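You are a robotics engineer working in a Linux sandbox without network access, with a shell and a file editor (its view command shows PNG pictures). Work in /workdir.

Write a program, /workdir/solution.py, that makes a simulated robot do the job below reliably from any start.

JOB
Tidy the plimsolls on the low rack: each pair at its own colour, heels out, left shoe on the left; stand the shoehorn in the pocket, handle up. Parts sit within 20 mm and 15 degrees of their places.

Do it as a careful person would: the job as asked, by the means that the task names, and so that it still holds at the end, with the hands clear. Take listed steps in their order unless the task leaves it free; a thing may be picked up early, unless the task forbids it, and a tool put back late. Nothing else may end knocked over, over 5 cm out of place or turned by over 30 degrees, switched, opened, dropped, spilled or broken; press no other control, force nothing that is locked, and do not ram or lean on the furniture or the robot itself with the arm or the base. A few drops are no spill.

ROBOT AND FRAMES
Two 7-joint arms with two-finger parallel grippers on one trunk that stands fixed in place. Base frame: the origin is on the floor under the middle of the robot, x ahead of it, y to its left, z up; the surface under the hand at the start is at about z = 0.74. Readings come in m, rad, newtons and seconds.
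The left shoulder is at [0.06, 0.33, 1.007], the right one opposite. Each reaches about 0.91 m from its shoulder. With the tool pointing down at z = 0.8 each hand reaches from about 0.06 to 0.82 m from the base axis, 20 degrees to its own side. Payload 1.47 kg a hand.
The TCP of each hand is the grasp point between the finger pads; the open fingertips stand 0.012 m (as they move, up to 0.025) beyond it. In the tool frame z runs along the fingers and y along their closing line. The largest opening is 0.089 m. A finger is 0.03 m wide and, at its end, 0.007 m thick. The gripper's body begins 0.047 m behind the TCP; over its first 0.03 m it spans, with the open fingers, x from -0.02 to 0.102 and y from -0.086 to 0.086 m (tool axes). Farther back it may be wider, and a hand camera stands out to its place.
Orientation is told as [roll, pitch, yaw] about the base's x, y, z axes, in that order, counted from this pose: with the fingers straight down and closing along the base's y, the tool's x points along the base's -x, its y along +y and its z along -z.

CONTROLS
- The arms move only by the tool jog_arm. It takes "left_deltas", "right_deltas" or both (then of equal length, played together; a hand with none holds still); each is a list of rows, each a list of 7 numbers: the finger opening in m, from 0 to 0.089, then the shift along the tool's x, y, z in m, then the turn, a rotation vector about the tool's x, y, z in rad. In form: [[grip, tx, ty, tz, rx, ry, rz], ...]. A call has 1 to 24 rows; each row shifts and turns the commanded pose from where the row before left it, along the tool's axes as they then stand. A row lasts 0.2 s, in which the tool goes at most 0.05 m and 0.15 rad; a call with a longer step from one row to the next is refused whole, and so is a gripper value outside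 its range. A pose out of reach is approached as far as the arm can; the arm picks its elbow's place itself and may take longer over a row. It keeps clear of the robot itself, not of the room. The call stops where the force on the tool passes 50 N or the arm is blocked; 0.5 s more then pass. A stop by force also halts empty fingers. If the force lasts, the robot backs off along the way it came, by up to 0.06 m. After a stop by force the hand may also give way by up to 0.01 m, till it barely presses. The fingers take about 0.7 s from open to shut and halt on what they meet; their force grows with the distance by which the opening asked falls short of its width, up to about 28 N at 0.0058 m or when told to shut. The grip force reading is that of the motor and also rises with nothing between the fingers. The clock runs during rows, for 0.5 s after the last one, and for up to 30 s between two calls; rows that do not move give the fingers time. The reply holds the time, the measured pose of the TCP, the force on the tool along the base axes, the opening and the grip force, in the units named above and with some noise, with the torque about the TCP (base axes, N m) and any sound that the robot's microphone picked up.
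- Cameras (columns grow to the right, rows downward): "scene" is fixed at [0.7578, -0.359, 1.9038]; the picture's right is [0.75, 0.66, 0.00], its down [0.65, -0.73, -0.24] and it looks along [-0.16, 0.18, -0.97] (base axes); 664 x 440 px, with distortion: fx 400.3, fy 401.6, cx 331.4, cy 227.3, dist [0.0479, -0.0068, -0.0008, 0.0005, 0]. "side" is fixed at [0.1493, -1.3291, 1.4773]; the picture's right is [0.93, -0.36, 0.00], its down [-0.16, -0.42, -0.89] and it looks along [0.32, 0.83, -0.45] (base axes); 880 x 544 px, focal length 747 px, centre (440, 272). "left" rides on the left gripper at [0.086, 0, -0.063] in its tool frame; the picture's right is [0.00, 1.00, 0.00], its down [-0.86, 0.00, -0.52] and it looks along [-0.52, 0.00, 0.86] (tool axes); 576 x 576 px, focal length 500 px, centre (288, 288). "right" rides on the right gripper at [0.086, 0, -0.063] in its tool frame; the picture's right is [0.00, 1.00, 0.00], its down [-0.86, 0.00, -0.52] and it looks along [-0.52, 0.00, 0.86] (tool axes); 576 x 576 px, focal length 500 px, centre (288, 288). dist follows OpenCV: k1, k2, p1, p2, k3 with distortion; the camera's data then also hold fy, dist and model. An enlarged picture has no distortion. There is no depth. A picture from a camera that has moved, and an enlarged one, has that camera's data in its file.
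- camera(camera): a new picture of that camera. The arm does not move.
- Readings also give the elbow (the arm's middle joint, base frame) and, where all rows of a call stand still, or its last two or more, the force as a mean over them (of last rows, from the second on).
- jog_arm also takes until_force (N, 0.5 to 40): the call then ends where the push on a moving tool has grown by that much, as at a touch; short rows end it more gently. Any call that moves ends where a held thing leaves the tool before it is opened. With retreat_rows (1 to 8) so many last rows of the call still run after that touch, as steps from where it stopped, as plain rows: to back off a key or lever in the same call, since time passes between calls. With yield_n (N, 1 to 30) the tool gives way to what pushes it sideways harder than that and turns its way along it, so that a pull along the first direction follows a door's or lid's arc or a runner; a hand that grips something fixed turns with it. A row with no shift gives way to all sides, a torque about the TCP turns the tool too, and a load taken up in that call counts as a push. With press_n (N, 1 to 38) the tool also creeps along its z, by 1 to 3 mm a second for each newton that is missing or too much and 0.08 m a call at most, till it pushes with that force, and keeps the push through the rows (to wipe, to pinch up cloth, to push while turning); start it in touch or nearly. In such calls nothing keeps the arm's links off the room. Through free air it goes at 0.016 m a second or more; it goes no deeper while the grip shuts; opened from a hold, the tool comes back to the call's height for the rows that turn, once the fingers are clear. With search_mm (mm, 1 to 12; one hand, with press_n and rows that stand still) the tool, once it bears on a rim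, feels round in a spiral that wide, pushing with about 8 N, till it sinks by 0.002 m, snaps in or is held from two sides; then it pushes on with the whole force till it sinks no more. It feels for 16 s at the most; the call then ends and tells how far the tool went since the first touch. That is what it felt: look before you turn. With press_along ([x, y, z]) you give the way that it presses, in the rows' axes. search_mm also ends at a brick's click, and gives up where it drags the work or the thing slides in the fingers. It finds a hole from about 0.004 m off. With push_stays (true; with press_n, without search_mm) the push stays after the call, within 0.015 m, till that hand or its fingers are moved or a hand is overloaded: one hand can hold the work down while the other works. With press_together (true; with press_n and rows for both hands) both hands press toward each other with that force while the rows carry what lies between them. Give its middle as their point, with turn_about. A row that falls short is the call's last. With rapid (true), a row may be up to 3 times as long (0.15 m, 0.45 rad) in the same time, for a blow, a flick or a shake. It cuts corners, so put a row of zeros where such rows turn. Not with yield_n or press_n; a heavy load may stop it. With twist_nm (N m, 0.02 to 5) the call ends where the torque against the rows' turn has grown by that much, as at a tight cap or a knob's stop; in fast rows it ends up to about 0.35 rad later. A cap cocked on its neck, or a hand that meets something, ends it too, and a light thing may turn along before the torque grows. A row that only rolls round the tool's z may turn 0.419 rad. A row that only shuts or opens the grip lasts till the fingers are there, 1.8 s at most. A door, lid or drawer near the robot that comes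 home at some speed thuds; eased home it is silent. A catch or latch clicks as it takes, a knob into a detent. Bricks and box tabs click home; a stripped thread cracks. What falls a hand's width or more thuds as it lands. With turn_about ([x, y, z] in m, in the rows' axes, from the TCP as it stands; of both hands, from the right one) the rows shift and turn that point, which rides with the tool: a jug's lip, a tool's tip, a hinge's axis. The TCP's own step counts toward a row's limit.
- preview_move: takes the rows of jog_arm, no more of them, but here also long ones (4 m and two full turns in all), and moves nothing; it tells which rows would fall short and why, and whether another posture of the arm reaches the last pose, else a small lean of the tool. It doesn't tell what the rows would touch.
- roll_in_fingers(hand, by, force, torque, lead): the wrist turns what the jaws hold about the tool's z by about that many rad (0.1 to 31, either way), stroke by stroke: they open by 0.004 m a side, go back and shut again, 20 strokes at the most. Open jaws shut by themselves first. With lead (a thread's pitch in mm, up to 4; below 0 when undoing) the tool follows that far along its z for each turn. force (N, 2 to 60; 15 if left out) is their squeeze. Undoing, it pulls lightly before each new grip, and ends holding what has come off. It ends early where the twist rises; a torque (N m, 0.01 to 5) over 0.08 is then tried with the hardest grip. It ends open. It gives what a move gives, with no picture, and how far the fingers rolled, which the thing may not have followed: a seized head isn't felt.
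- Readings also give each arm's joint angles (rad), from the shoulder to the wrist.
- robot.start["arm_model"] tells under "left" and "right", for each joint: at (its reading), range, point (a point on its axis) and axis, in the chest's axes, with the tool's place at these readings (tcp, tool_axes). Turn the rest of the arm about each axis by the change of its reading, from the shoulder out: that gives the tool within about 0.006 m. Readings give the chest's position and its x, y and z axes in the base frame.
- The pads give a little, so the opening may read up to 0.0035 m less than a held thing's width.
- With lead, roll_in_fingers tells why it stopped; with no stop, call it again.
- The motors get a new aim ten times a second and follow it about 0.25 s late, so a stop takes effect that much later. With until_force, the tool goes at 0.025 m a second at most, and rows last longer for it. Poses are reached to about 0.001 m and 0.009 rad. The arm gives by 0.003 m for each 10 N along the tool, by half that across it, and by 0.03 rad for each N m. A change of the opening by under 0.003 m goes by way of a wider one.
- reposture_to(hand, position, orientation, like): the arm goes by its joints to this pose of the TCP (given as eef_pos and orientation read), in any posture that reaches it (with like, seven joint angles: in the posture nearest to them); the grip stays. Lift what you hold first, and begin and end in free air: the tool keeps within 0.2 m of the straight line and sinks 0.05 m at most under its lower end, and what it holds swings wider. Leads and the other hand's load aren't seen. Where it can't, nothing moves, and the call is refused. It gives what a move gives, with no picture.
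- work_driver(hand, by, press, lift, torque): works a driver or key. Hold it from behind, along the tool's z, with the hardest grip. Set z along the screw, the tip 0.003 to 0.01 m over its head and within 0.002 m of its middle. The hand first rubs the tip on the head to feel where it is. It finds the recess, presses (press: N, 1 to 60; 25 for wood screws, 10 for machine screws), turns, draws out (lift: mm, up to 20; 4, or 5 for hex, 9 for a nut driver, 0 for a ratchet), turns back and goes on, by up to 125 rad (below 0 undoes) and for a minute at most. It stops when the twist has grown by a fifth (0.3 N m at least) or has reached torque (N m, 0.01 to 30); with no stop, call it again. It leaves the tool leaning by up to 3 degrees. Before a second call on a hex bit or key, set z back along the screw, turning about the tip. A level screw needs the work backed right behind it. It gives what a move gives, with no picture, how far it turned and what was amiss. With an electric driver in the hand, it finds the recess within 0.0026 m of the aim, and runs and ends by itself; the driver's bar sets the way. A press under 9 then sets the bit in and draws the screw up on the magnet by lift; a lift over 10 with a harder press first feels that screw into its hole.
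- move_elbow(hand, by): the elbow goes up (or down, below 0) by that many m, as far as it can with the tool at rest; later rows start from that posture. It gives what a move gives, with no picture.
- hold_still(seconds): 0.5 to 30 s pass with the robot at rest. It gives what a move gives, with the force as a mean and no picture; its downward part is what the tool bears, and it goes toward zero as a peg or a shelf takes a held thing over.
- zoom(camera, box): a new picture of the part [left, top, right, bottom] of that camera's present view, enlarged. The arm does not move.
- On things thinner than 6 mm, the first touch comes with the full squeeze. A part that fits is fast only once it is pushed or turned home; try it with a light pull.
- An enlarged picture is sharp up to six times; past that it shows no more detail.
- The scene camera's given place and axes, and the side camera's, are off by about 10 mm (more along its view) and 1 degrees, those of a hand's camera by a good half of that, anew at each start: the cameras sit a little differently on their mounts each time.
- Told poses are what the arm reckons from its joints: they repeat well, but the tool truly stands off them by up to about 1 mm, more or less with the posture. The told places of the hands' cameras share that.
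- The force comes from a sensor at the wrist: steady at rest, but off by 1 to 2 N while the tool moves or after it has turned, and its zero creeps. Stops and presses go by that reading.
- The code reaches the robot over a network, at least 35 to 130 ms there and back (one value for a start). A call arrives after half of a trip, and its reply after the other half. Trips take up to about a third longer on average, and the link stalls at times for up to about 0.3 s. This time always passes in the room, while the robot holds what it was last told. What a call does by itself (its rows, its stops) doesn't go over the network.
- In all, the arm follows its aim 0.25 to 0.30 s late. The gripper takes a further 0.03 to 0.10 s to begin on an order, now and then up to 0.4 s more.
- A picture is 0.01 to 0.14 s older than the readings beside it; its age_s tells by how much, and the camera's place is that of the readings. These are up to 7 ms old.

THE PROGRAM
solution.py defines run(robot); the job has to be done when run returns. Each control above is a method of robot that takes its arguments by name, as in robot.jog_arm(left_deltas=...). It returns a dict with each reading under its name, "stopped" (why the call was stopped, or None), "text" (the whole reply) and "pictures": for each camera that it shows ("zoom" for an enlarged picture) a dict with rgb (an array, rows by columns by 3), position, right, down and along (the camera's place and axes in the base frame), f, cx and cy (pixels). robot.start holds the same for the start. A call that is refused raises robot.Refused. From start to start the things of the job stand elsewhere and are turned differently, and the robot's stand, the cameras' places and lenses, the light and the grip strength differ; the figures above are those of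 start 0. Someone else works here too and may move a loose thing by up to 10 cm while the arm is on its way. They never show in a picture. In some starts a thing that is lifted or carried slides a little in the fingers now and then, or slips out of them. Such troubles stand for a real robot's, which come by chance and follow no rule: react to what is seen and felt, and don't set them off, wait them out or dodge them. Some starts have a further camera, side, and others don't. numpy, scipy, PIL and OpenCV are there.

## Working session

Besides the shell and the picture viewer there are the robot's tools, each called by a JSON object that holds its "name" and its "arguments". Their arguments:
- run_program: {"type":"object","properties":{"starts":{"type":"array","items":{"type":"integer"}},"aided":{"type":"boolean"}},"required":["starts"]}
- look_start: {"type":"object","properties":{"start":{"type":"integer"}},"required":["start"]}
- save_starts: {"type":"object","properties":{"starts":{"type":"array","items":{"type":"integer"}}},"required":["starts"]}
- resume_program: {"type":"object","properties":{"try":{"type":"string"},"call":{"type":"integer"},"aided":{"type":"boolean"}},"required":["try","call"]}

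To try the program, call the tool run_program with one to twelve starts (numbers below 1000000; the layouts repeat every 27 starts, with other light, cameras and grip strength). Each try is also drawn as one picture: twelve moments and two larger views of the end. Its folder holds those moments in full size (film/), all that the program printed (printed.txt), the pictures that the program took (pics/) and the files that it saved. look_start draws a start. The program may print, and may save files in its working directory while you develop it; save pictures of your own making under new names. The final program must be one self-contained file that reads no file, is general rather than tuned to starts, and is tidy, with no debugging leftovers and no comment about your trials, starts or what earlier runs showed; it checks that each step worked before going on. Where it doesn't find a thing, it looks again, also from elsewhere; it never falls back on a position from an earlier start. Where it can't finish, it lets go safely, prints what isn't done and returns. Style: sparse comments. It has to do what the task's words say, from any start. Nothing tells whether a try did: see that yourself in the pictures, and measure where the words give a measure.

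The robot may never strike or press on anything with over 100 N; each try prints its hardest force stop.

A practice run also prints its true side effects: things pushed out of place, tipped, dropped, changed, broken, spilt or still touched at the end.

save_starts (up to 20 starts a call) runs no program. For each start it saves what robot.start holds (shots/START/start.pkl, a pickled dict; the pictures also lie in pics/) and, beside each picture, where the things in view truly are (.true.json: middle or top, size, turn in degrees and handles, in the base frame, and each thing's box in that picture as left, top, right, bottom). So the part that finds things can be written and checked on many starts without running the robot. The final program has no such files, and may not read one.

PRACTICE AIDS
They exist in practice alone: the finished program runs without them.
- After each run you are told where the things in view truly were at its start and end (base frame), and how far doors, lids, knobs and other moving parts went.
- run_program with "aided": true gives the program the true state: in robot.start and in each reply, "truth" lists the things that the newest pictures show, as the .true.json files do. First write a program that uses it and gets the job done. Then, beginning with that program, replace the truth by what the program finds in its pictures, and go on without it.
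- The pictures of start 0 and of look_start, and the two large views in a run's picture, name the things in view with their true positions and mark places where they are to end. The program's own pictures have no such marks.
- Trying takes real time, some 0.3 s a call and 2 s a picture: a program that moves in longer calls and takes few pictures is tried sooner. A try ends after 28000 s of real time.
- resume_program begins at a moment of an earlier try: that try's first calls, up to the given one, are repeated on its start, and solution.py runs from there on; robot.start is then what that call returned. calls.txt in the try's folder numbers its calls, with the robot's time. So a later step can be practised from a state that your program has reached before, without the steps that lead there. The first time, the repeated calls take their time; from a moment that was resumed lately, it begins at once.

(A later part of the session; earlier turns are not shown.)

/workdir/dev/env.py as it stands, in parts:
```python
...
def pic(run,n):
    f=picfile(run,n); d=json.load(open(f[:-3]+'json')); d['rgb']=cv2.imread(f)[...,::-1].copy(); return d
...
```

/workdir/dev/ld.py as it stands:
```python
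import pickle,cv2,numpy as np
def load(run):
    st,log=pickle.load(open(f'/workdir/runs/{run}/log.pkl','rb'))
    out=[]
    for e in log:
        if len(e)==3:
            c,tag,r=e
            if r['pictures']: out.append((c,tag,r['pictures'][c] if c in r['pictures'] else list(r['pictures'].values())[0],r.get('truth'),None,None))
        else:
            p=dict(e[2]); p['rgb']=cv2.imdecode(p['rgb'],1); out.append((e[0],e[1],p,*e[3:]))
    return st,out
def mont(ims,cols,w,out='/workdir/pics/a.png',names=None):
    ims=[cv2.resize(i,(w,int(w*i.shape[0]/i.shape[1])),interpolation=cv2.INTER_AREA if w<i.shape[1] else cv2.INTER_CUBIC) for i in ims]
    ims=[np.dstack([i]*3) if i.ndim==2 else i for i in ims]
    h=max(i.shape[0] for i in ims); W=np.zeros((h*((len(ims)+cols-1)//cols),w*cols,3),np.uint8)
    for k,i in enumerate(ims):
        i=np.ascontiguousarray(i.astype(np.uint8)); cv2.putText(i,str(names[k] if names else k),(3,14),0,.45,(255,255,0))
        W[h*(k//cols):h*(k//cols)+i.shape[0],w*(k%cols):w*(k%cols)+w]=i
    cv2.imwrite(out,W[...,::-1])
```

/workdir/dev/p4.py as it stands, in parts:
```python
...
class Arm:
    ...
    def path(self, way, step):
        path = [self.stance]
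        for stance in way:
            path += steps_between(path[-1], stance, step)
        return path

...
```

{"name": "run_program", "arguments": {"starts": [62017,63017,64018,65019,66020,67021,68022,69022,70023,71024,72024,73025]}}

```text
start 62017: the program ran to its end; ended at 843 s after 450 calls; force stops 0; side effects: none; picture: runs/040_start62017/film.png
truly, at the start (base frame, m): low plimsoll rack middle [0.594, -0.126, 0.806], turned 90.0 degrees; yellow plimsoll middle [0.599, -0.263, 0.819], turned -179.0 degrees; yellow plimsoll middle [0.603, 0.253, 0.819], turned -1.0 degrees; blue plimsoll middle [0.605, -0.357, 0.819], turned -1.0 degrees; blue plimsoll middle [0.602, -0.435, 0.819], turned -2.0 degrees; pink plimsoll middle [0.604, -0.609, 0.819], turned 2.0 degrees; pink plimsoll middle [0.601, -0.013, 0.819], turned 178.0 degrees; green plimsoll middle [0.604, 0.331, 0.819], turned 2.0 degrees; green plimsoll middle [0.598, -0.529, 0.819], turned -178.0 degrees; orange plimsoll middle [0.604, 0.159, 0.819], turned 0.0 degrees; orange plimsoll middle [0.601, 0.081, 0.819], turned -2.0 degrees; white plimsoll middle [0.602, -0.093, 0.818], turned -1.0 degrees; white plimsoll middle [0.599, -0.185, 0.819], turned 178.0 degrees; shoehorn middle [0.397, -0.277, 0.747], turned -97.0 degrees
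truly, at the end (base frame, m): low plimsoll rack middle [0.594, -0.126, 0.806], turned 90.0 degrees; yellow plimsoll middle [0.601, -0.612, 0.819], turned -178.0 degrees; yellow plimsoll middle [0.597, -0.528, 0.819], turned -180.0 degrees; blue plimsoll middle [0.601, -0.436, 0.819], turned -179.0 degrees; blue plimsoll middle [0.601, -0.356, 0.819], turned 178.0 degrees; pink plimsoll middle [0.601, -0.264, 0.819], turned -179.0 degrees; pink plimsoll middle [0.601, -0.183, 0.819], turned 178.0 degrees; green plimsoll middle [0.602, -0.094, 0.819], turned -180.0 degrees; green plimsoll middle [0.603, -0.01, 0.819], turned 178.0 degrees; orange plimsoll middle [0.605, 0.08, 0.819], turned -180.0 degrees; orange plimsoll middle [0.602, 0.16, 0.819], turned 179.0 degrees; white plimsoll middle [0.605, 0.256, 0.818], turned -179.0 degrees; white plimsoll middle [0.603, 0.334, 0.819], turned 179.0 degrees; shoehorn middle [0.598, 0.407, 0.839], turned 94.0 degrees
The pink L plimsoll needs another try.
All plimsolls and the shoehorn are in place.

start 63017: the program ran to its end; ended at 884 s after 503 calls; force stops 0; side effects: none; picture: runs/040_start63017/film.png
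truly, at the start (base frame, m): low plimsoll rack middle [0.59, 0.167, 0.806], turned 89.0 degrees; yellow plimsoll middle [0.593, 0.03, 0.819], turned -179.0 degrees; yellow plimsoll middle [0.605, 0.546, 0.819], turned -2.0 degrees; blue plimsoll middle [0.598, -0.065, 0.819], turned -2.0 degrees; blue plimsoll middle [0.594, -0.142, 0.819], turned -3.0 degrees; pink plimsoll middle [0.593, -0.316, 0.819], turned 1.0 degrees; pink plimsoll middle [0.599, 0.28, 0.819], turned 178.0 degrees; green plimsoll middle [0.607, 0.623, 0.819], turned 1.0 degrees; green plimsoll middle [0.588, -0.236, 0.819], turned -179.0 degrees; orange plimsoll middle [0.604, 0.451, 0.819], turned -1.0 degrees; orange plimsoll middle [0.601, 0.374, 0.819], turned -3.0 degrees; white plimsoll middle [0.598, 0.2, 0.818], turned -2.0 degrees; white plimsoll middle [0.594, 0.108, 0.819], turned 177.0 degrees; shoehorn middle [0.438, -0.278, 0.747], turned -92.0 degrees
truly, at the end (base frame, m): low plimsoll rack middle [0.59, 0.167, 0.806], turned 89.0 degrees; yellow plimsoll middle [0.59, -0.318, 0.819], turned -180.0 degrees; yellow plimsoll middle [0.59, -0.236, 0.819], turned 178.0 degrees; blue plimsoll middle [0.593, -0.143, 0.819], turned -179.0 degrees; blue plimsoll middle [0.594, -0.062, 0.819], turned 178.0 degrees; pink plimsoll middle [0.594, 0.031, 0.819], turned 180.0 degrees; pink plimsoll middle [0.597, 0.108, 0.819], turned 178.0 degrees; green plimsoll middle [0.6, 0.197, 0.819], turned 180.0 degrees; green plimsoll middle [0.6, 0.28, 0.819], turned 178.0 degrees; orange plimsoll middle [0.603, 0.372, 0.819], turned -180.0 degrees; orange plimsoll middle [0.604, 0.452, 0.819], turned 178.0 degrees; white plimsoll middle [0.605, 0.545, 0.818], turned -180.0 degrees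; white plimsoll middle [0.605, 0.626, 0.819], turned 178.0 degrees; shoehorn middle [0.608, 0.699, 0.839], turned 87.0 degrees
The blue R plimsoll needs another try.
The shoehorn needs another try.
The shoehorn needs another try.
The shoehorn slipped out of the fingers.
All plimsolls and the shoehorn are in place.

start 64018: the program ran to its end; ended at 668 s after 385 calls; force stops 0; side effects: none; picture: runs/040_start64018/film.png
truly, at the start (base frame, m): low plimsoll rack middle [0.651, -0.01, 0.806], turned -90.0 degrees; yellow plimsoll middle [0.644, 0.127, 0.819], turned 2.0 degrees; yellow plimsoll middle [0.645, -0.389, 0.819], turned 179.0 degrees; blue plimsoll middle [0.638, 0.221, 0.819], turned 180.0 degrees; blue plimsoll middle [0.64, 0.299, 0.819], turned 178.0 degrees; pink plimsoll middle [0.636, 0.473, 0.819], turned -177.0 degrees; pink plimsoll middle [0.644, -0.123, 0.819], turned -1.0 degrees; green plimsoll middle [0.645, -0.467, 0.819], turned -177.0 degrees; green plimsoll middle [0.643, 0.393, 0.819], turned 2.0 degrees; orange plimsoll middle [0.643, -0.295, 0.819], turned -180.0 degrees; orange plimsoll middle [0.645, -0.217, 0.819], turned 178.0 degrees; white plimsoll middle [0.643, -0.043, 0.818], turned 179.0 degrees; white plimsoll middle [0.645, 0.049, 0.819], turned -2.0 degrees; shoehorn middle [0.443, -0.235, 0.747], turned -90.0 degrees
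truly, at the end (base frame, m): low plimsoll rack middle [0.651, -0.01, 0.806], turned -90.0 degrees; yellow plimsoll middle [0.64, 0.473, 0.819], turned 2.0 degrees; yellow plimsoll middle [0.64, 0.393, 0.819], turned 0.0 degrees; blue plimsoll middle [0.64, 0.301, 0.819], turned 1.0 degrees; blue plimsoll middle [0.641, 0.22, 0.819], turned 0.0 degrees; pink plimsoll middle [0.639, 0.125, 0.819], turned 1.0 degrees; pink plimsoll middle [0.642, 0.048, 0.819], turned 0.0 degrees; green plimsoll middle [0.643, -0.042, 0.819], turned 1.0 degrees; green plimsoll middle [0.642, -0.123, 0.819], turned 0.0 degrees; orange plimsoll middle [0.644, -0.217, 0.819], turned 1.0 degrees; orange plimsoll middle [0.646, -0.295, 0.819], turned 0.0 degrees; white plimsoll middle [0.644, -0.388, 0.818], turned 1.0 degrees; white plimsoll middle [0.646, -0.469, 0.819], turned 1.0 degrees; shoehorn middle [0.646, -0.543, 0.839], turned -91.0 degrees
All plimsolls and the shoehorn are in place.

start 65019: the program ran to its end; ended at 699 s after 395 calls; force stops 0; side effects: none; picture: runs/040_start65019/film.png
truly, at the start (base frame, m): low plimsoll rack middle [0.659, 0.041, 0.806], turned -89.0 degrees; yellow plimsoll middle [0.651, 0.178, 0.819], turned 3.0 degrees; yellow plimsoll middle [0.66, -0.338, 0.819], turned -180.0 degrees; blue plimsoll middle [0.643, 0.272, 0.819], turned -179.0 degrees; blue plimsoll middle [0.644, 0.35, 0.819], turned 179.0 degrees; pink plimsoll middle [0.638, 0.524, 0.819], turned -176.0 degrees; pink plimsoll middle [0.655, -0.072, 0.819], turned 0.0 degrees; green plimsoll middle [0.661, -0.416, 0.819], turned -176.0 degrees; green plimsoll middle [0.646, 0.444, 0.819], turned 3.0 degrees; orange plimsoll middle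 [0.657, -0.244, 0.819], turned -179.0 degrees; orange plimsoll middle [0.657, -0.166, 0.819], turned 179.0 degrees; white plimsoll middle [0.653, 0.008, 0.818], turned -180.0 degrees; white plimsoll middle [0.653, 0.1, 0.819], turned -1.0 degrees; shoehorn middle [0.474, -0.211, 0.747], turned -99.0 degrees
truly, at the end (base frame, m): low plimsoll rack middle [0.659, 0.041, 0.806], turned -89.0 degrees; yellow plimsoll middle [0.641, 0.526, 0.819], turned 3.0 degrees; yellow plimsoll middle [0.642, 0.443, 0.819], turned 0.0 degrees; blue plimsoll middle [0.642, 0.352, 0.819], turned 2.0 degrees; blue plimsoll middle [0.646, 0.272, 0.819], turned 1.0 degrees; pink plimsoll middle [0.648, 0.179, 0.819], turned 2.0 degrees; pink plimsoll middle [0.65, 0.098, 0.819], turned 1.0 degrees; green plimsoll middle [0.652, 0.01, 0.819], turned 2.0 degrees; green plimsoll middle [0.653, -0.074, 0.819], turned 1.0 degrees; orange plimsoll middle [0.656, -0.166, 0.819], turned 3.0 degrees; orange plimsoll middle [0.656, -0.244, 0.819], turned 1.0 degrees; white plimsoll middle [0.66, -0.337, 0.818], turned 3.0 degrees; white plimsoll middle [0.664, -0.418, 0.819], turned 1.0 degrees; shoehorn middle [0.66, -0.491, 0.839], turned -91.0 degrees
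The pink L plimsoll needs another try.
The yellow L plimsoll needs another try.
All plimsolls and the shoehorn are in place.

start 66020: the program ran to its end; ended at 645 s after 365 calls; force stops 0; side effects: none; picture: runs/040_start66020/film.png
truly, at the start (base frame, m): low plimsoll rack middle [0.573, 0.062, 0.806], turned -91.0 degrees; yellow plimsoll middle [0.57, 0.199, 0.819], turned 1.0 degrees; yellow plimsoll middle [0.559, -0.317, 0.819], turned 178.0 degrees; blue plimsoll middle [0.565, 0.293, 0.819], turned 178.0 degrees; blue plimsoll middle [0.569, 0.371, 0.819], turned 177.0 degrees; pink plimsoll middle [0.569, 0.545, 0.819], turned -178.0 degrees; pink plimsoll middle [0.565, -0.051, 0.819], turned -2.0 degrees; green plimsoll middle [0.557, -0.395, 0.819], turned -179.0 degrees; green plimsoll middle [0.575, 0.465, 0.819], turned 1.0 degrees; orange plimsoll middle [0.56, -0.223, 0.819], turned 179.0 degrees; orange plimsoll middle [0.563, -0.145, 0.819], turned 177.0 degrees; white plimsoll middle [0.565, 0.029, 0.818], turned 178.0 degrees; white plimsoll middle [0.569, 0.121, 0.819], turned -3.0 degrees; shoehorn middle [0.363, -0.328, 0.747], turned -80.0 degrees; trail shoe middle [0.888, 0.231, 1.017], turned 1.0 degrees; trail shoe middle [0.89, 0.118, 1.017], turned -1.0 degrees
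truly, at the end (base frame, m): low plimsoll rack middle [0.573, 0.062, 0.806], turned -91.0 degrees; yellow plimsoll middle [0.573, 0.546, 0.819], turned 1.0 degrees; yellow plimsoll middle [0.572, 0.464, 0.819], turned -2.0 degrees; blue plimsoll middle [0.571, 0.371, 0.819], turned 0.0 degrees; blue plimsoll middle [0.57, 0.291, 0.819], turned -2.0 degrees; pink plimsoll middle [0.567, 0.196, 0.819], turned -1.0 degrees; pink plimsoll middle [0.567, 0.119, 0.819], turned -2.0 degrees; green plimsoll middle [0.564, 0.029, 0.819], turned 0.0 degrees; green plimsoll middle [0.563, -0.053, 0.819], turned -3.0 degrees; orange plimsoll middle [0.563, -0.144, 0.819], turned 0.0 degrees; orange plimsoll middle [0.562, -0.225, 0.819], turned -3.0 degrees; white plimsoll middle [0.56, -0.316, 0.818], turned 0.0 degrees; white plimsoll middle [0.559, -0.397, 0.819], turned -1.0 degrees; shoehorn middle [0.558, -0.471, 0.839], turned -96.0 degrees
All plimsolls and the shoehorn are in place.

start 67021: the program ran to its end; ended at 860 s after 516 calls; force stops 0; side effects: none; picture: runs/040_start67021/film.png
truly, at the start (base frame, m): low plimsoll rack middle [0.556, -0.012, 0.806], turned -90.0 degrees; yellow plimsoll middle [0.55, 0.125, 0.819], turned 2.0 degrees; yellow plimsoll middle [0.548, -0.391, 0.819], turned 179.0 degrees; blue plimsoll middle [0.544, 0.219, 0.819], turned 179.0 degrees; blue plimsoll middle [0.547, 0.297, 0.819], turned 178.0 degrees; pink plimsoll middle [0.544, 0.471, 0.819], turned -178.0 degrees; pink plimsoll middle [0.549, -0.125, 0.819], turned -1.0 degrees; green plimsoll middle [0.547, -0.469, 0.819], turned -178.0 degrees; green plimsoll middle [0.551, 0.391, 0.819], turned 2.0 degrees; orange plimsoll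 middle [0.547, -0.297, 0.819], turned 180.0 degrees; orange plimsoll middle [0.549, -0.219, 0.819], turned 178.0 degrees; white plimsoll middle [0.548, -0.045, 0.818], turned 179.0 degrees; white plimsoll middle [0.551, 0.047, 0.819], turned -2.0 degrees; shoehorn middle [0.399, -0.243, 0.747], turned -101.0 degrees
truly, at the end (base frame, m): low plimsoll rack middle [0.556, -0.012, 0.806], turned -90.0 degrees; yellow plimsoll middle [0.549, 0.471, 0.819], turned 1.0 degrees; yellow plimsoll middle [0.548, 0.388, 0.819], turned -1.0 degrees; blue plimsoll middle [0.549, 0.296, 0.819], turned 1.0 degrees; blue plimsoll middle [0.549, 0.217, 0.819], turned -2.0 degrees; pink plimsoll middle [0.547, 0.123, 0.819], turned 0.0 degrees; pink plimsoll middle [0.547, 0.047, 0.819], turned -1.0 degrees; green plimsoll middle [0.548, -0.044, 0.819], turned 1.0 degrees; green plimsoll middle [0.547, -0.127, 0.819], turned -2.0 degrees; orange plimsoll middle [0.548, -0.219, 0.819], turned 1.0 degrees; orange plimsoll middle [0.548, -0.297, 0.819], turned -2.0 degrees; white plimsoll middle [0.547, -0.391, 0.818], turned 1.0 degrees; white plimsoll middle [0.548, -0.472, 0.819], turned -2.0 degrees; shoehorn middle [0.55, -0.545, 0.839], turned -89.0 degrees
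The white L plimsoll needs another try.
The shoehorn slipped out of the fingers.
The shoehorn slipped out of the fingers.
All plimsolls and the shoehorn are in place.

start 68022: the program ran to its end; ended at 748 s after 440 calls; force stops 0; side effects: none; picture: runs/040_start68022/film.png
truly, at the start (base frame, m): low plimsoll rack middle [0.676, -0.008, 0.806], turned -93.0 degrees; yellow plimsoll middle [0.677, 0.129, 0.819], turned -1.0 degrees; yellow plimsoll middle [0.65, -0.386, 0.819], turned 176.0 degrees; blue plimsoll middle [0.675, 0.223, 0.819], turned 177.0 degrees; blue plimsoll middle [0.682, 0.301, 0.819], turned 175.0 degrees; pink plimsoll middle [0.687, 0.475, 0.819], turned 180.0 degrees; pink plimsoll middle [0.664, -0.12, 0.819], turned -4.0 degrees; green plimsoll middle [0.646, -0.464, 0.819], turned 180.0 degrees; green plimsoll middle [0.69, 0.395, 0.819], turned -1.0 degrees; orange plimsoll middle [0.653, -0.292, 0.819], turned 177.0 degrees; orange plimsoll middle [0.659, -0.215, 0.819], turned 175.0 degrees; white plimsoll middle [0.667, -0.041, 0.818], turned 176.0 degrees; white plimsoll middle [0.674, 0.051, 0.819], turned -5.0 degrees; shoehorn middle [0.492, -0.187, 0.747], turned -78.0 degrees
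truly, at the end (base frame, m): low plimsoll rack middle [0.676, -0.008, 0.806], turned -93.0 degrees; yellow plimsoll middle [0.689, 0.476, 0.819], turned -1.0 degrees; yellow plimsoll middle [0.688, 0.393, 0.819], turned -4.0 degrees; blue plimsoll middle [0.681, 0.302, 0.819], turned -2.0 degrees; blue plimsoll middle [0.679, 0.222, 0.819], turned -4.0 degrees; pink plimsoll middle [0.672, 0.13, 0.819], turned -2.0 degrees; pink plimsoll middle [0.671, 0.053, 0.819], turned -4.0 degrees; green plimsoll middle [0.665, -0.038, 0.819], turned -2.0 degrees; green plimsoll middle [0.66, -0.123, 0.819], turned -3.0 degrees; orange plimsoll middle [0.656, -0.214, 0.819], turned -1.0 degrees; orange plimsoll middle [0.653, -0.293, 0.819], turned -3.0 degrees; white plimsoll middle [0.648, -0.385, 0.818], turned -2.0 degrees; white plimsoll middle [0.646, -0.466, 0.819], turned -3.0 degrees; shoehorn middle [0.645, -0.54, 0.839], turned -93.0 degrees
The shoehorn slipped out of the fingers.
All plimsolls and the shoehorn are in place.

start 69022: the program ran to its end; ended at 761 s after 437 calls; force stops 0; side effects: none; picture: runs/040_start69022/film.png
truly, at the start (base frame, m): low plimsoll rack middle [0.676, 0.206, 0.806], turned -88.0 degrees; yellow plimsoll middle [0.665, 0.342, 0.819], turned 4.0 degrees; yellow plimsoll middle [0.683, -0.173, 0.819], turned -179.0 degrees; blue plimsoll middle [0.656, 0.436, 0.819], turned -178.0 degrees; blue plimsoll middle [0.656, 0.514, 0.819], turned 180.0 degrees; pink plimsoll middle [0.646, 0.688, 0.819], turned -175.0 degrees; pink plimsoll middle [0.674, 0.093, 0.819], turned 1.0 degrees; green plimsoll middle [0.686, -0.251, 0.819], turned -175.0 degrees; green plimsoll middle [0.656,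 0.608, 0.819], turned 4.0 degrees; orange plimsoll middle [0.679, -0.079, 0.819], turned -178.0 degrees; orange plimsoll middle [0.678, -0.002, 0.819], turned -180.0 degrees; white plimsoll middle [0.67, 0.173, 0.818], turned -179.0 degrees; white plimsoll middle [0.669, 0.265, 0.819], turned 0.0 degrees; shoehorn middle [0.492, -0.205, 0.747], turned -80.0 degrees
truly, at the end (base frame, m): low plimsoll rack middle [0.676, 0.206, 0.806], turned -88.0 degrees; yellow plimsoll middle [0.651, 0.69, 0.819], turned 3.0 degrees; yellow plimsoll middle [0.652, 0.611, 0.819], turned 1.0 degrees; blue plimsoll middle [0.656, 0.514, 0.819], turned 3.0 degrees; blue plimsoll middle [0.659, 0.431, 0.819], turned 1.0 degrees; pink plimsoll middle [0.661, 0.34, 0.819], turned 3.0 degrees; pink plimsoll middle [0.666, 0.264, 0.819], turned 1.0 degrees; green plimsoll middle [0.669, 0.17, 0.819], turned 3.0 degrees; green plimsoll middle [0.674, 0.093, 0.819], turned 1.0 degrees; orange plimsoll middle [0.676, -0.001, 0.819], turned 3.0 degrees; orange plimsoll middle [0.679, -0.08, 0.819], turned 2.0 degrees; white plimsoll middle [0.684, -0.175, 0.818], turned 5.0 degrees; white plimsoll middle [0.687, -0.255, 0.819], turned 2.0 degrees; shoehorn middle [0.695, -0.326, 0.839], turned -89.0 degrees
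The yellow R plimsoll needs another try.
All plimsolls and the shoehorn are in place.

start 70023: the program ran to its end; ended at 701 s after 401 calls; force stops 0; side effects: none; picture: runs/040_start70023/film.png
truly, at the start (base frame, m): low plimsoll rack middle [0.629, 0.14, 0.806], turned -90.0 degrees; yellow plimsoll middle [0.623, 0.277, 0.819], turned 2.0 degrees; yellow plimsoll middle [0.624, -0.239, 0.819], turned 179.0 degrees; blue plimsoll middle [0.616, 0.371, 0.819], turned 180.0 degrees; blue plimsoll middle [0.618, 0.449, 0.819], turned 178.0 degrees; pink plimsoll middle [0.614, 0.623, 0.819], turned -177.0 degrees; pink plimsoll middle [0.623, 0.027, 0.819], turned -1.0 degrees; green plimsoll middle [0.624, -0.317, 0.819], turned -177.0 degrees; green plimsoll middle [0.622, 0.543, 0.819], turned 2.0 degrees; orange plimsoll middle [0.622, -0.145, 0.819], turned -180.0 degrees; orange plimsoll middle [0.624, -0.067, 0.819], turned 178.0 degrees; white plimsoll middle [0.622, 0.107, 0.818], turned 179.0 degrees; white plimsoll middle [0.624, 0.199, 0.819], turned -2.0 degrees; shoehorn middle [0.468, -0.267, 0.747], turned -80.0 degrees
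truly, at the end (base frame, m): low plimsoll rack middle [0.629, 0.14, 0.806], turned -90.0 degrees; yellow plimsoll middle [0.617, 0.625, 0.819], turned 2.0 degrees; yellow plimsoll middle [0.618, 0.543, 0.819], turned 0.0 degrees; blue plimsoll middle [0.619, 0.451, 0.819], turned 2.0 degrees; blue plimsoll middle [0.621, 0.371, 0.819], turned 0.0 degrees; pink plimsoll middle [0.62, 0.276, 0.819], turned 1.0 degrees; pink plimsoll middle [0.621, 0.199, 0.819], turned -1.0 degrees; green plimsoll middle [0.621, 0.109, 0.819], turned 1.0 degrees; green plimsoll middle [0.621, 0.028, 0.819], turned -1.0 degrees; orange plimsoll middle [0.622, -0.066, 0.819], turned 2.0 degrees; orange plimsoll middle [0.622, -0.144, 0.819], turned 0.0 degrees; white plimsoll middle [0.623, -0.239, 0.818], turned 0.0 degrees; white plimsoll middle [0.624, -0.318, 0.819], turned 0.0 degrees; shoehorn middle [0.622, -0.392, 0.839], turned -97.0 degrees
All plimsolls and the shoehorn are in place.

start 71024: the program ran to its end; ended at 680 s after 399 calls; force stops 0; side effects: none; picture: runs/040_start71024/film.png
truly, at the start (base frame, m): low plimsoll rack middle [0.582, 0.01, 0.806], turned -92.0 degrees; yellow plimsoll middle [0.582, 0.147, 0.819], turned -1.0 degrees; yellow plimsoll middle [0.559, -0.369, 0.819], turned 177.0 degrees; blue plimsoll middle [0.58, 0.241, 0.819], turned 177.0 degrees; blue plimsoll middle [0.586, 0.319, 0.819], turned 175.0 degrees; pink plimsoll middle [0.59, 0.493, 0.819], turned -180.0 degrees; pink plimsoll middle [0.571, -0.103, 0.819], turned -4.0 degrees; green plimsoll middle [0.556, -0.446, 0.819], turned -180.0 degrees; green plimsoll middle [0.593, 0.413, 0.819], turned -1.0 degrees; orange plimsoll middle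 [0.562, -0.274, 0.819], turned 178.0 degrees; orange plimsoll middle [0.567, -0.197, 0.819], turned 176.0 degrees; white plimsoll middle [0.573, -0.023, 0.818], turned 177.0 degrees; white plimsoll middle [0.58, 0.069, 0.819], turned -4.0 degrees; shoehorn middle [0.37, -0.181, 0.747], turned -98.0 degrees; trail shoe middle [0.89, 0.168, 1.017], turned -1.0 degrees
truly, at the end (base frame, m): low plimsoll rack middle [0.582, 0.01, 0.806], turned -92.0 degrees; yellow plimsoll middle [0.594, 0.494, 0.819], turned -1.0 degrees; yellow plimsoll middle [0.591, 0.413, 0.819], turned -3.0 degrees; blue plimsoll middle [0.587, 0.32, 0.819], turned -1.0 degrees; blue plimsoll middle [0.585, 0.241, 0.819], turned -3.0 degrees; pink plimsoll middle [0.579, 0.146, 0.819], turned -2.0 degrees; pink plimsoll middle [0.577, 0.069, 0.819], turned -3.0 degrees; green plimsoll middle [0.575, -0.024, 0.819], turned -1.0 degrees; green plimsoll middle [0.571, -0.103, 0.819], turned -4.0 degrees; orange plimsoll middle [0.567, -0.191, 0.819], turned 0.0 degrees; orange plimsoll middle [0.563, -0.275, 0.819], turned -4.0 degrees; white plimsoll middle [0.56, -0.367, 0.818], turned -1.0 degrees; white plimsoll middle [0.556, -0.449, 0.819], turned -2.0 degrees; shoehorn middle [0.554, -0.523, 0.839], turned -94.0 degrees
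The white L plimsoll needs another try.
All plimsolls and the shoehorn are in place.

start 72024: the program ran to its end; ended at 633 s after 376 calls; force stops 0; side effects: none; picture: runs/040_start72024/film.png
truly, at the start (base frame, m): low plimsoll rack middle [0.559, 0.09, 0.806], turned -87.0 degrees; yellow plimsoll middle [0.546, 0.226, 0.819], turned 5.0 degrees; yellow plimsoll middle [0.571, -0.289, 0.819], turned -178.0 degrees; blue plimsoll middle [0.535, 0.32, 0.819], turned -178.0 degrees; blue plimsoll middle [0.534, 0.398, 0.819], turned -179.0 degrees; pink plimsoll middle [0.522, 0.571, 0.819], turned -175.0 degrees; pink plimsoll middle [0.558, -0.024, 0.819], turned 2.0 degrees; green plimsoll middle [0.574, -0.367, 0.819], turned -175.0 degrees; green plimsoll middle [0.533, 0.492, 0.819], turned 5.0 degrees; orange plimsoll middle [0.565, -0.195, 0.819], turned -177.0 degrees; orange plimsoll middle [0.563, -0.118, 0.819], turned -179.0 degrees; white plimsoll middle [0.553, 0.056, 0.818], turned -178.0 degrees; white plimsoll middle [0.551, 0.148, 0.819], turned 1.0 degrees; shoehorn middle [0.358, -0.227, 0.747], turned -83.0 degrees
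truly, at the end (base frame, m): low plimsoll rack middle [0.559, 0.09, 0.806], turned -87.0 degrees; yellow plimsoll middle [0.528, 0.571, 0.819], turned 4.0 degrees; yellow plimsoll middle [0.532, 0.491, 0.819], turned 2.0 degrees; blue plimsoll middle [0.534, 0.399, 0.819], turned 4.0 degrees; blue plimsoll middle [0.539, 0.319, 0.819], turned 2.0 degrees; pink plimsoll middle [0.544, 0.224, 0.819], turned 4.0 degrees; pink plimsoll middle [0.549, 0.148, 0.819], turned 2.0 degrees; green plimsoll middle [0.553, 0.058, 0.819], turned 4.0 degrees; green plimsoll middle [0.557, -0.025, 0.819], turned 2.0 degrees; orange plimsoll middle [0.562, -0.116, 0.819], turned 4.0 degrees; orange plimsoll middle [0.567, -0.196, 0.819], turned 2.0 degrees; white plimsoll middle [0.572, -0.29, 0.818], turned 3.0 degrees; white plimsoll middle [0.577, -0.37, 0.819], turned 3.0 degrees; shoehorn middle [0.58, -0.443, 0.839], turned -88.0 degrees
All plimsolls and the shoehorn are in place.

start 73025: the program ran to its end; ended at 684 s after 390 calls; force stops 0; side effects: none; picture: runs/040_start73025/film.png
truly, at the start (base frame, m): low plimsoll rack middle [0.592, 0.174, 0.806], turned -88.0 degrees; yellow plimsoll middle [0.582, 0.311, 0.819], turned 4.0 degrees; yellow plimsoll middle [0.597, -0.205, 0.819], turned -179.0 degrees; blue plimsoll middle [0.572, 0.405, 0.819], turned -179.0 degrees; blue plimsoll middle [0.573, 0.483, 0.819], turned 180.0 degrees; pink plimsoll middle [0.564, 0.657, 0.819], turned -176.0 degrees; pink plimsoll middle [0.589, 0.061, 0.819], turned 1.0 degrees; green plimsoll middle [0.599, -0.283, 0.819], turned -176.0 degrees; green plimsoll middle [0.573, 0.577, 0.819], turned 4.0 degrees; orange plimsoll middle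 [0.593, -0.111, 0.819], turned -178.0 degrees; orange plimsoll middle [0.592, -0.033, 0.819], turned 180.0 degrees; white plimsoll middle [0.586, 0.141, 0.818], turned -179.0 degrees; white plimsoll middle [0.585, 0.233, 0.819], turned 0.0 degrees; shoehorn middle [0.384, -0.173, 0.747], turned -95.0 degrees
truly, at the end (base frame, m): low plimsoll rack middle [0.592, 0.174, 0.806], turned -88.0 degrees; yellow plimsoll middle [0.567, 0.658, 0.819], turned 3.0 degrees; yellow plimsoll middle [0.569, 0.576, 0.819], turned 1.0 degrees; blue plimsoll middle [0.572, 0.485, 0.819], turned 3.0 degrees; blue plimsoll middle [0.576, 0.404, 0.819], turned 1.0 degrees; pink plimsoll middle [0.578, 0.31, 0.819], turned 2.0 degrees; pink plimsoll middle [0.581, 0.234, 0.819], turned 0.0 degrees; green plimsoll middle [0.584, 0.145, 0.819], turned 3.0 degrees; green plimsoll middle [0.589, 0.061, 0.819], turned 1.0 degrees; orange plimsoll middle [0.59, -0.032, 0.819], turned 2.0 degrees; orange plimsoll middle [0.592, -0.11, 0.819], turned 1.0 degrees; white plimsoll middle [0.595, -0.207, 0.818], turned 2.0 degrees; white plimsoll middle [0.601, -0.286, 0.819], turned 3.0 degrees; shoehorn middle [0.607, -0.358, 0.839], turned -88.0 degrees; scrubbing brush middle [0.437, -0.78, 0.782], turned -10.0 degrees
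All plimsolls and the shoehorn are in place.
```

```bash
cd /workdir/dev; cat > r10.py <<'E'
from env import *
runs=sorted(os.path.basename(r) for r in glob.glob('/workdir/runs/040_*'))
ims=[];names=[]
for run in runs:
    ns=[int(l.split()[0]) for l in open(f'/workdir/runs/{run}/calls.txt') if l.split()[3]=='camera'][-5:]
    ps=[pic(run,n) for n in ns]
    for p in sorted(ps[1:],key=lambda p:-p['position'][1])+ps[:1]:
        ims.append(p['rgb'][30:460]); names.append(run[9:])
mont(ims[:30],5,270,names=names[:30]); mont(ims[30:],5,270,out='/workdir/pics/b.png',names=names[30:])
E
python r10.py
```

```text
(no output)
```

View /workdir/pics/a.png

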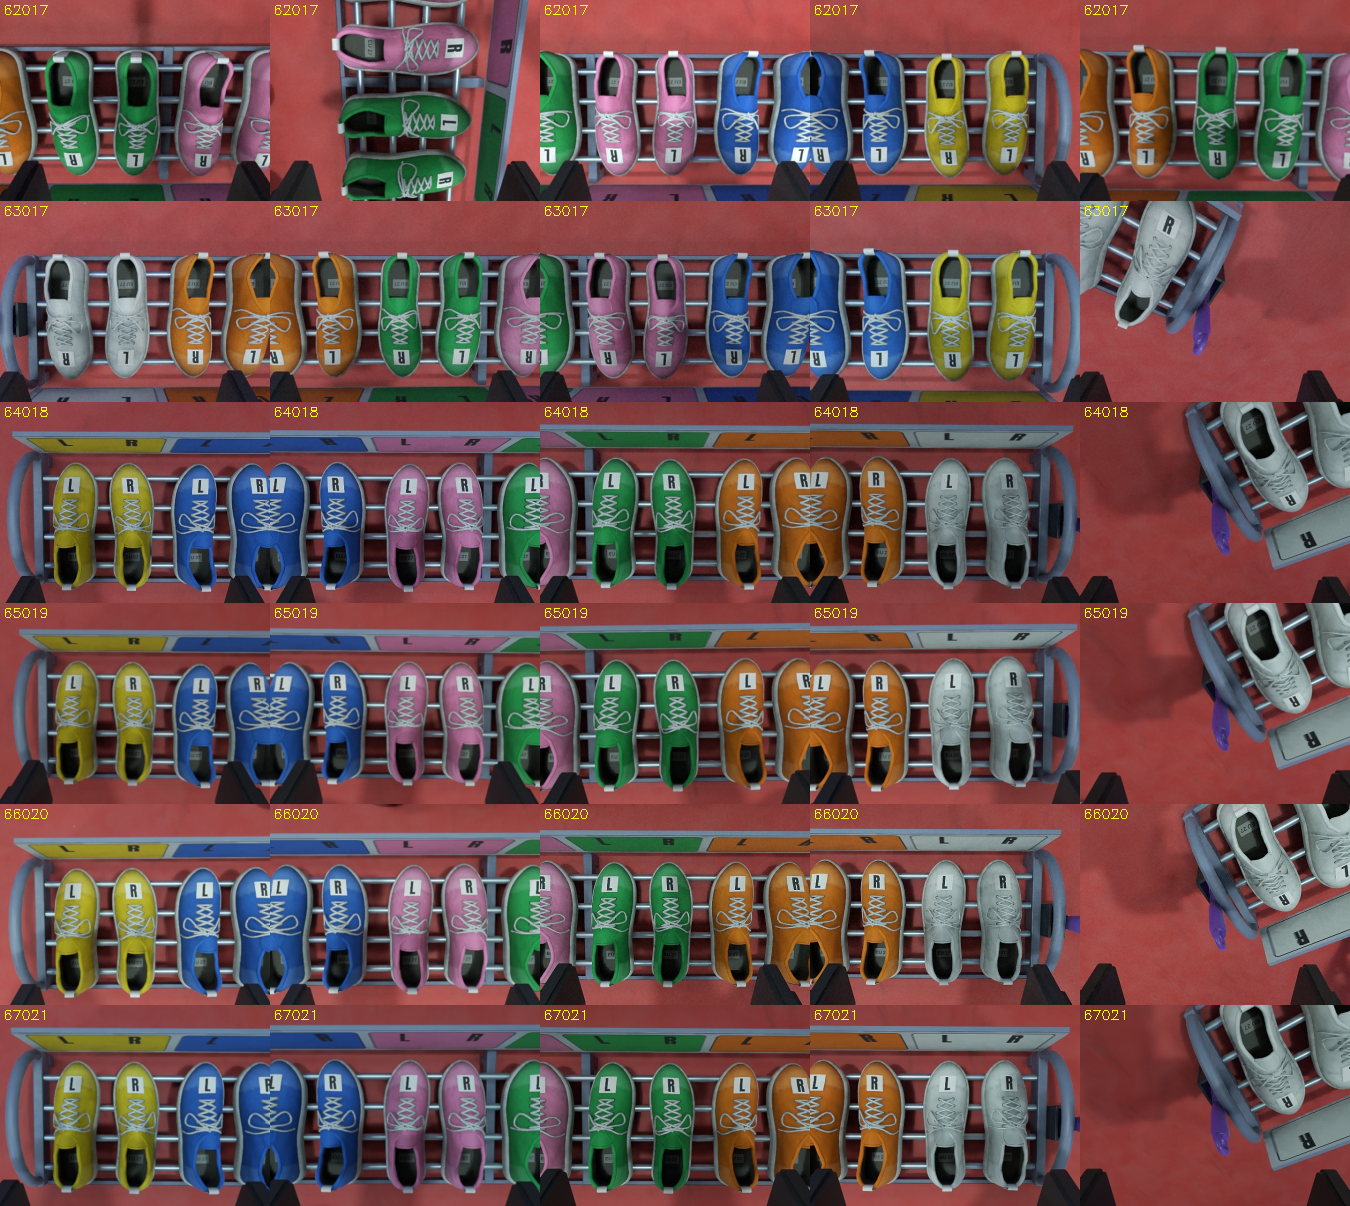

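View /workdir/pics/b.png

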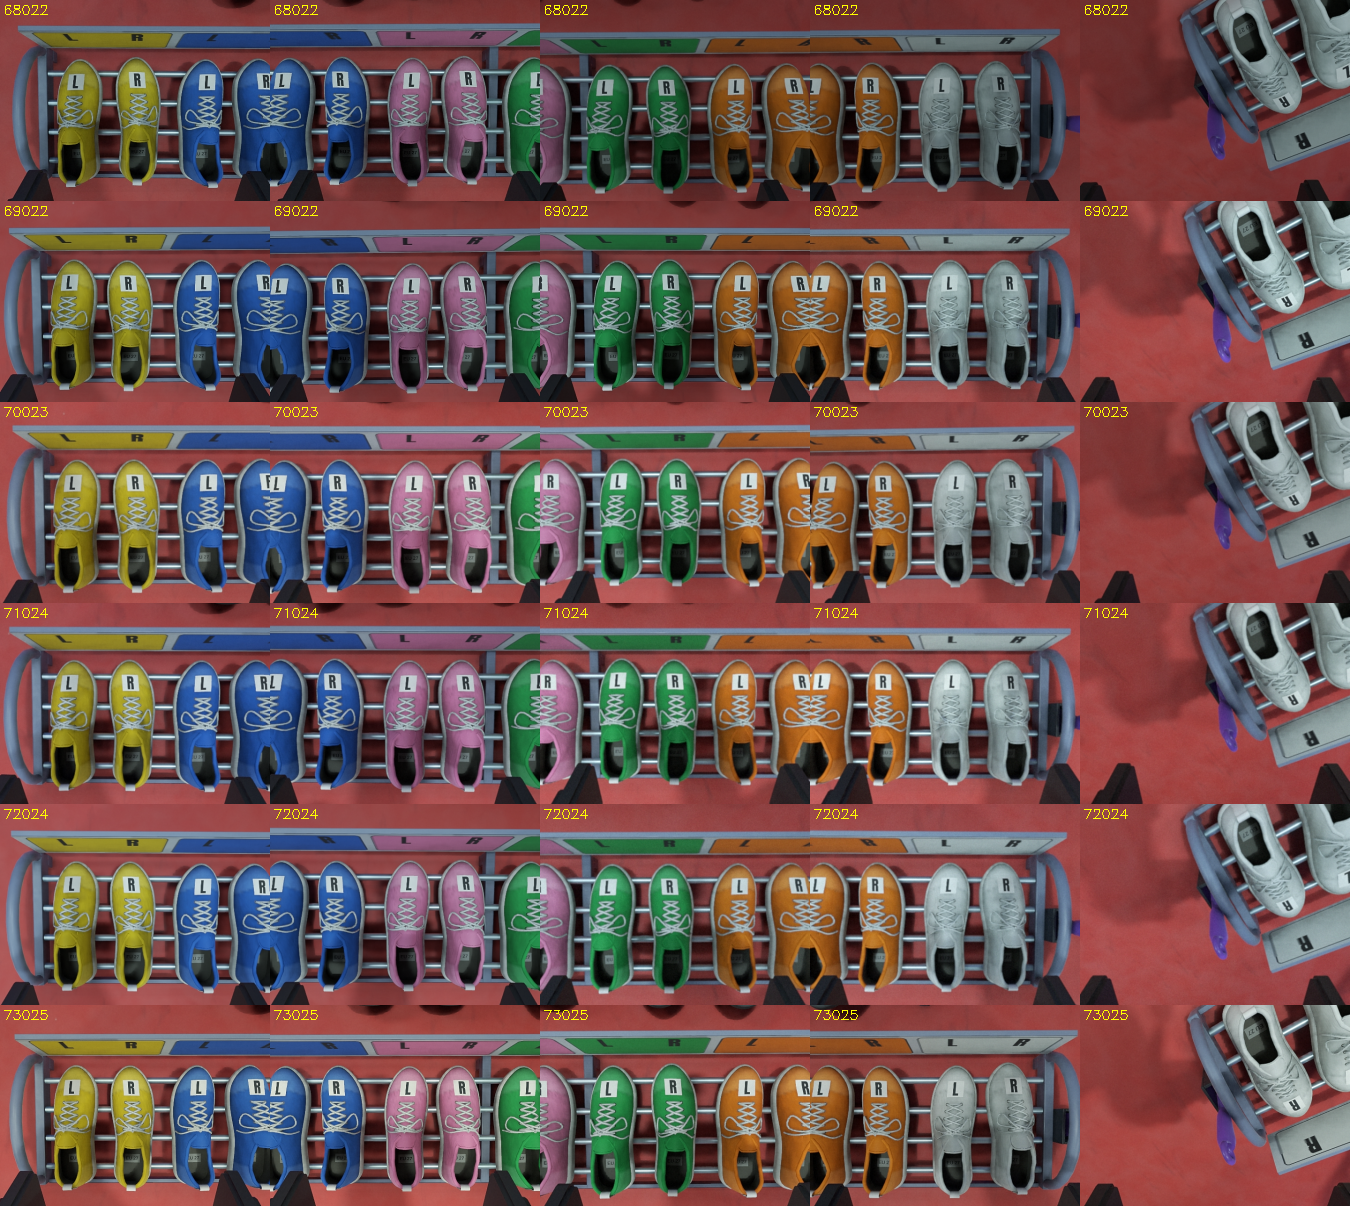

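View /workdir/runs/040_start62017/film.png

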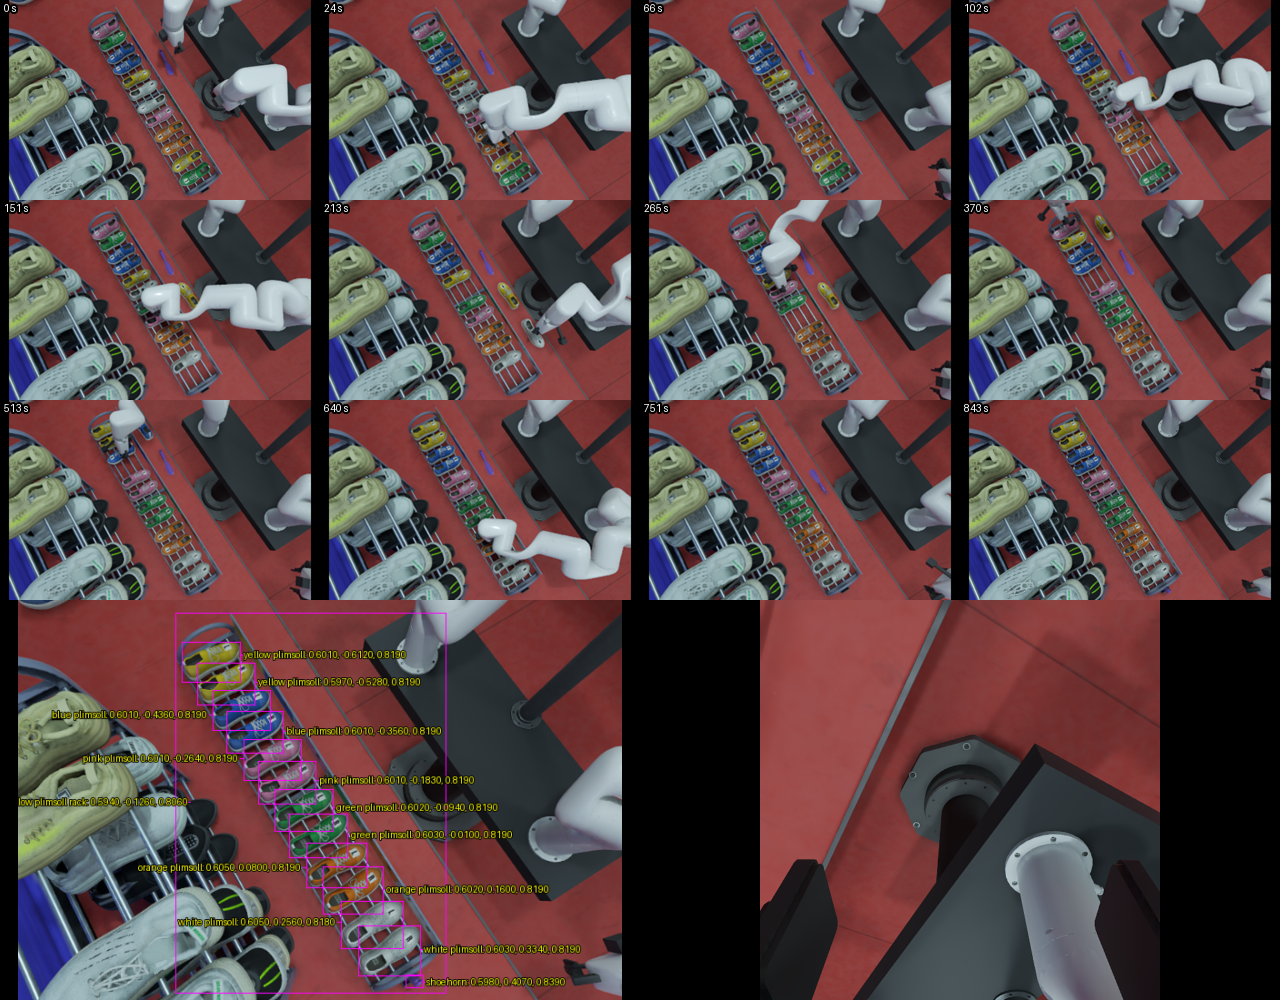

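```bash
cd /workdir/dev; cat > r11.py <<'E'
from env import *
ims=[];names=[]
for run,k in(('040_start63017',44),('040_start67021',44),('040_start62017',14)):
    ns=[int(l.split()[0]) for l in open(f'/workdir/runs/{run}/calls.txt') if l.split()[3]=='camera'][-k:-4]
    ims+=[pic(run,n)['rgb'] for n in ns]; names+=[f'{run[9:11]} {n}' for n in ns]
mont(ims,10,150,names=names)
E
python r11.py; grep -B14 '!! STOP' ../runs/039_start900051/trace.txt | cut -c1-200
```

```text
  587 #350     jog_ r 12 [ 0.356 -0.254  1.015] [90. 15. -0.] j [-0.6 -0.8  0.8  2.4  0.2  1.4  1.6] w 0.089 F [0.4, 0.2, 0.0] 
  587 #351   search shoehorn [ 0.357 -0.234  0.8  ] [ 0.358 -0.233  0.744] y-89 t15 0.87
  587 #351 find shoehorn True flat [-0.174 -0.301  0.007] y-89 t2 []
  587 #351 MOVE shoehorn right [ 0.058  0.    48.     0.   ] cost 116 [-0.174 -0.301  0.007] y-89 t2 -> [ 0.001 -0.548  0.103] y-90 t90 real 858
  594 #353     jog_ r 24 [ 0.359 -0.29   0.943] [-89.  46.  -0.] j [ 0.9 -0.9 -1.2  2.6 -0.   1.1 -1.6] w 0.04 F [0.1, 0.3, 0.6] 
  594 #354   confirm shoehorn True [] mid 0.78 max 0.78@84
  596 #355     jog_ r 4 [ 0.359 -0.29   0.832] [-89.  46.  -0.] j [ 1.1 -0.8 -1.6  2.7 -0.1  0.8 -1.8] w 0.04 F [0.5, 0.2, 0.4] 
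  600 #356     jog_ r 17 [ 0.358 -0.291  0.768] [-89.  46.   0.] j [ 1.3 -0.8 -1.9  2.7 -0.2  0.6 -1.9] w 0.04 F [0.0, 0.1, 0.7] stopped in row 17 (right hand): the force on the tool changed by as muc
  601 #357     jog_ r 1 [ 0.358 -0.291  0.769] [-89.  46.   1.] j [ 1.3 -0.8 -1.9  2.7 -0.2  0.6 -1.9] w 0.04 F [-0.1, 0.5, 0.0] 
  601 #358   confirm shoehorn True [] mid 0.97 max 0.97@85
  602 #359     jog_ r 1 [ 0.358 -0.29   0.769] [-89.  46.   1.] j [ 1.3 -0.8 -1.9  2.7 -0.2  0.6 -1.9] w 0.0205 F [0.0, 0.6, 0.0] 
  603 #360     jog_ r 3 [ 0.359 -0.291  0.829] [-89.  46.   1.] j [ 1.1 -0.8 -1.6  2.7 -0.1  0.8 -1.8] w 0.0205 F [-0.1, -0.3, -0.7] 
  607 #361     jog_ r 13 [ 0.359 -0.458  0.945] [-89. -42.  -1.] j [ 0.4 -0.5 -0.3  2.7 -0.9  1.3 -1. ] w 0.0205 F [-0.2, -0.1, -1.0] 
  609 #362     jog_ r 9 [ 0.533 -0.457  1.04 ] [-90. -42.  -0.] j [ 0.4  0.  -0.4  2.  -0.8  1.3 -1.3] w 0.0 F [0.0, -0.3, -0.8] stopped in row 9 (right hand): the held thing left the tool; the comman
  609 #362 !! STOP stopped in row 9 (right hand): the held thing left the tool; the commanded pose is now the
```

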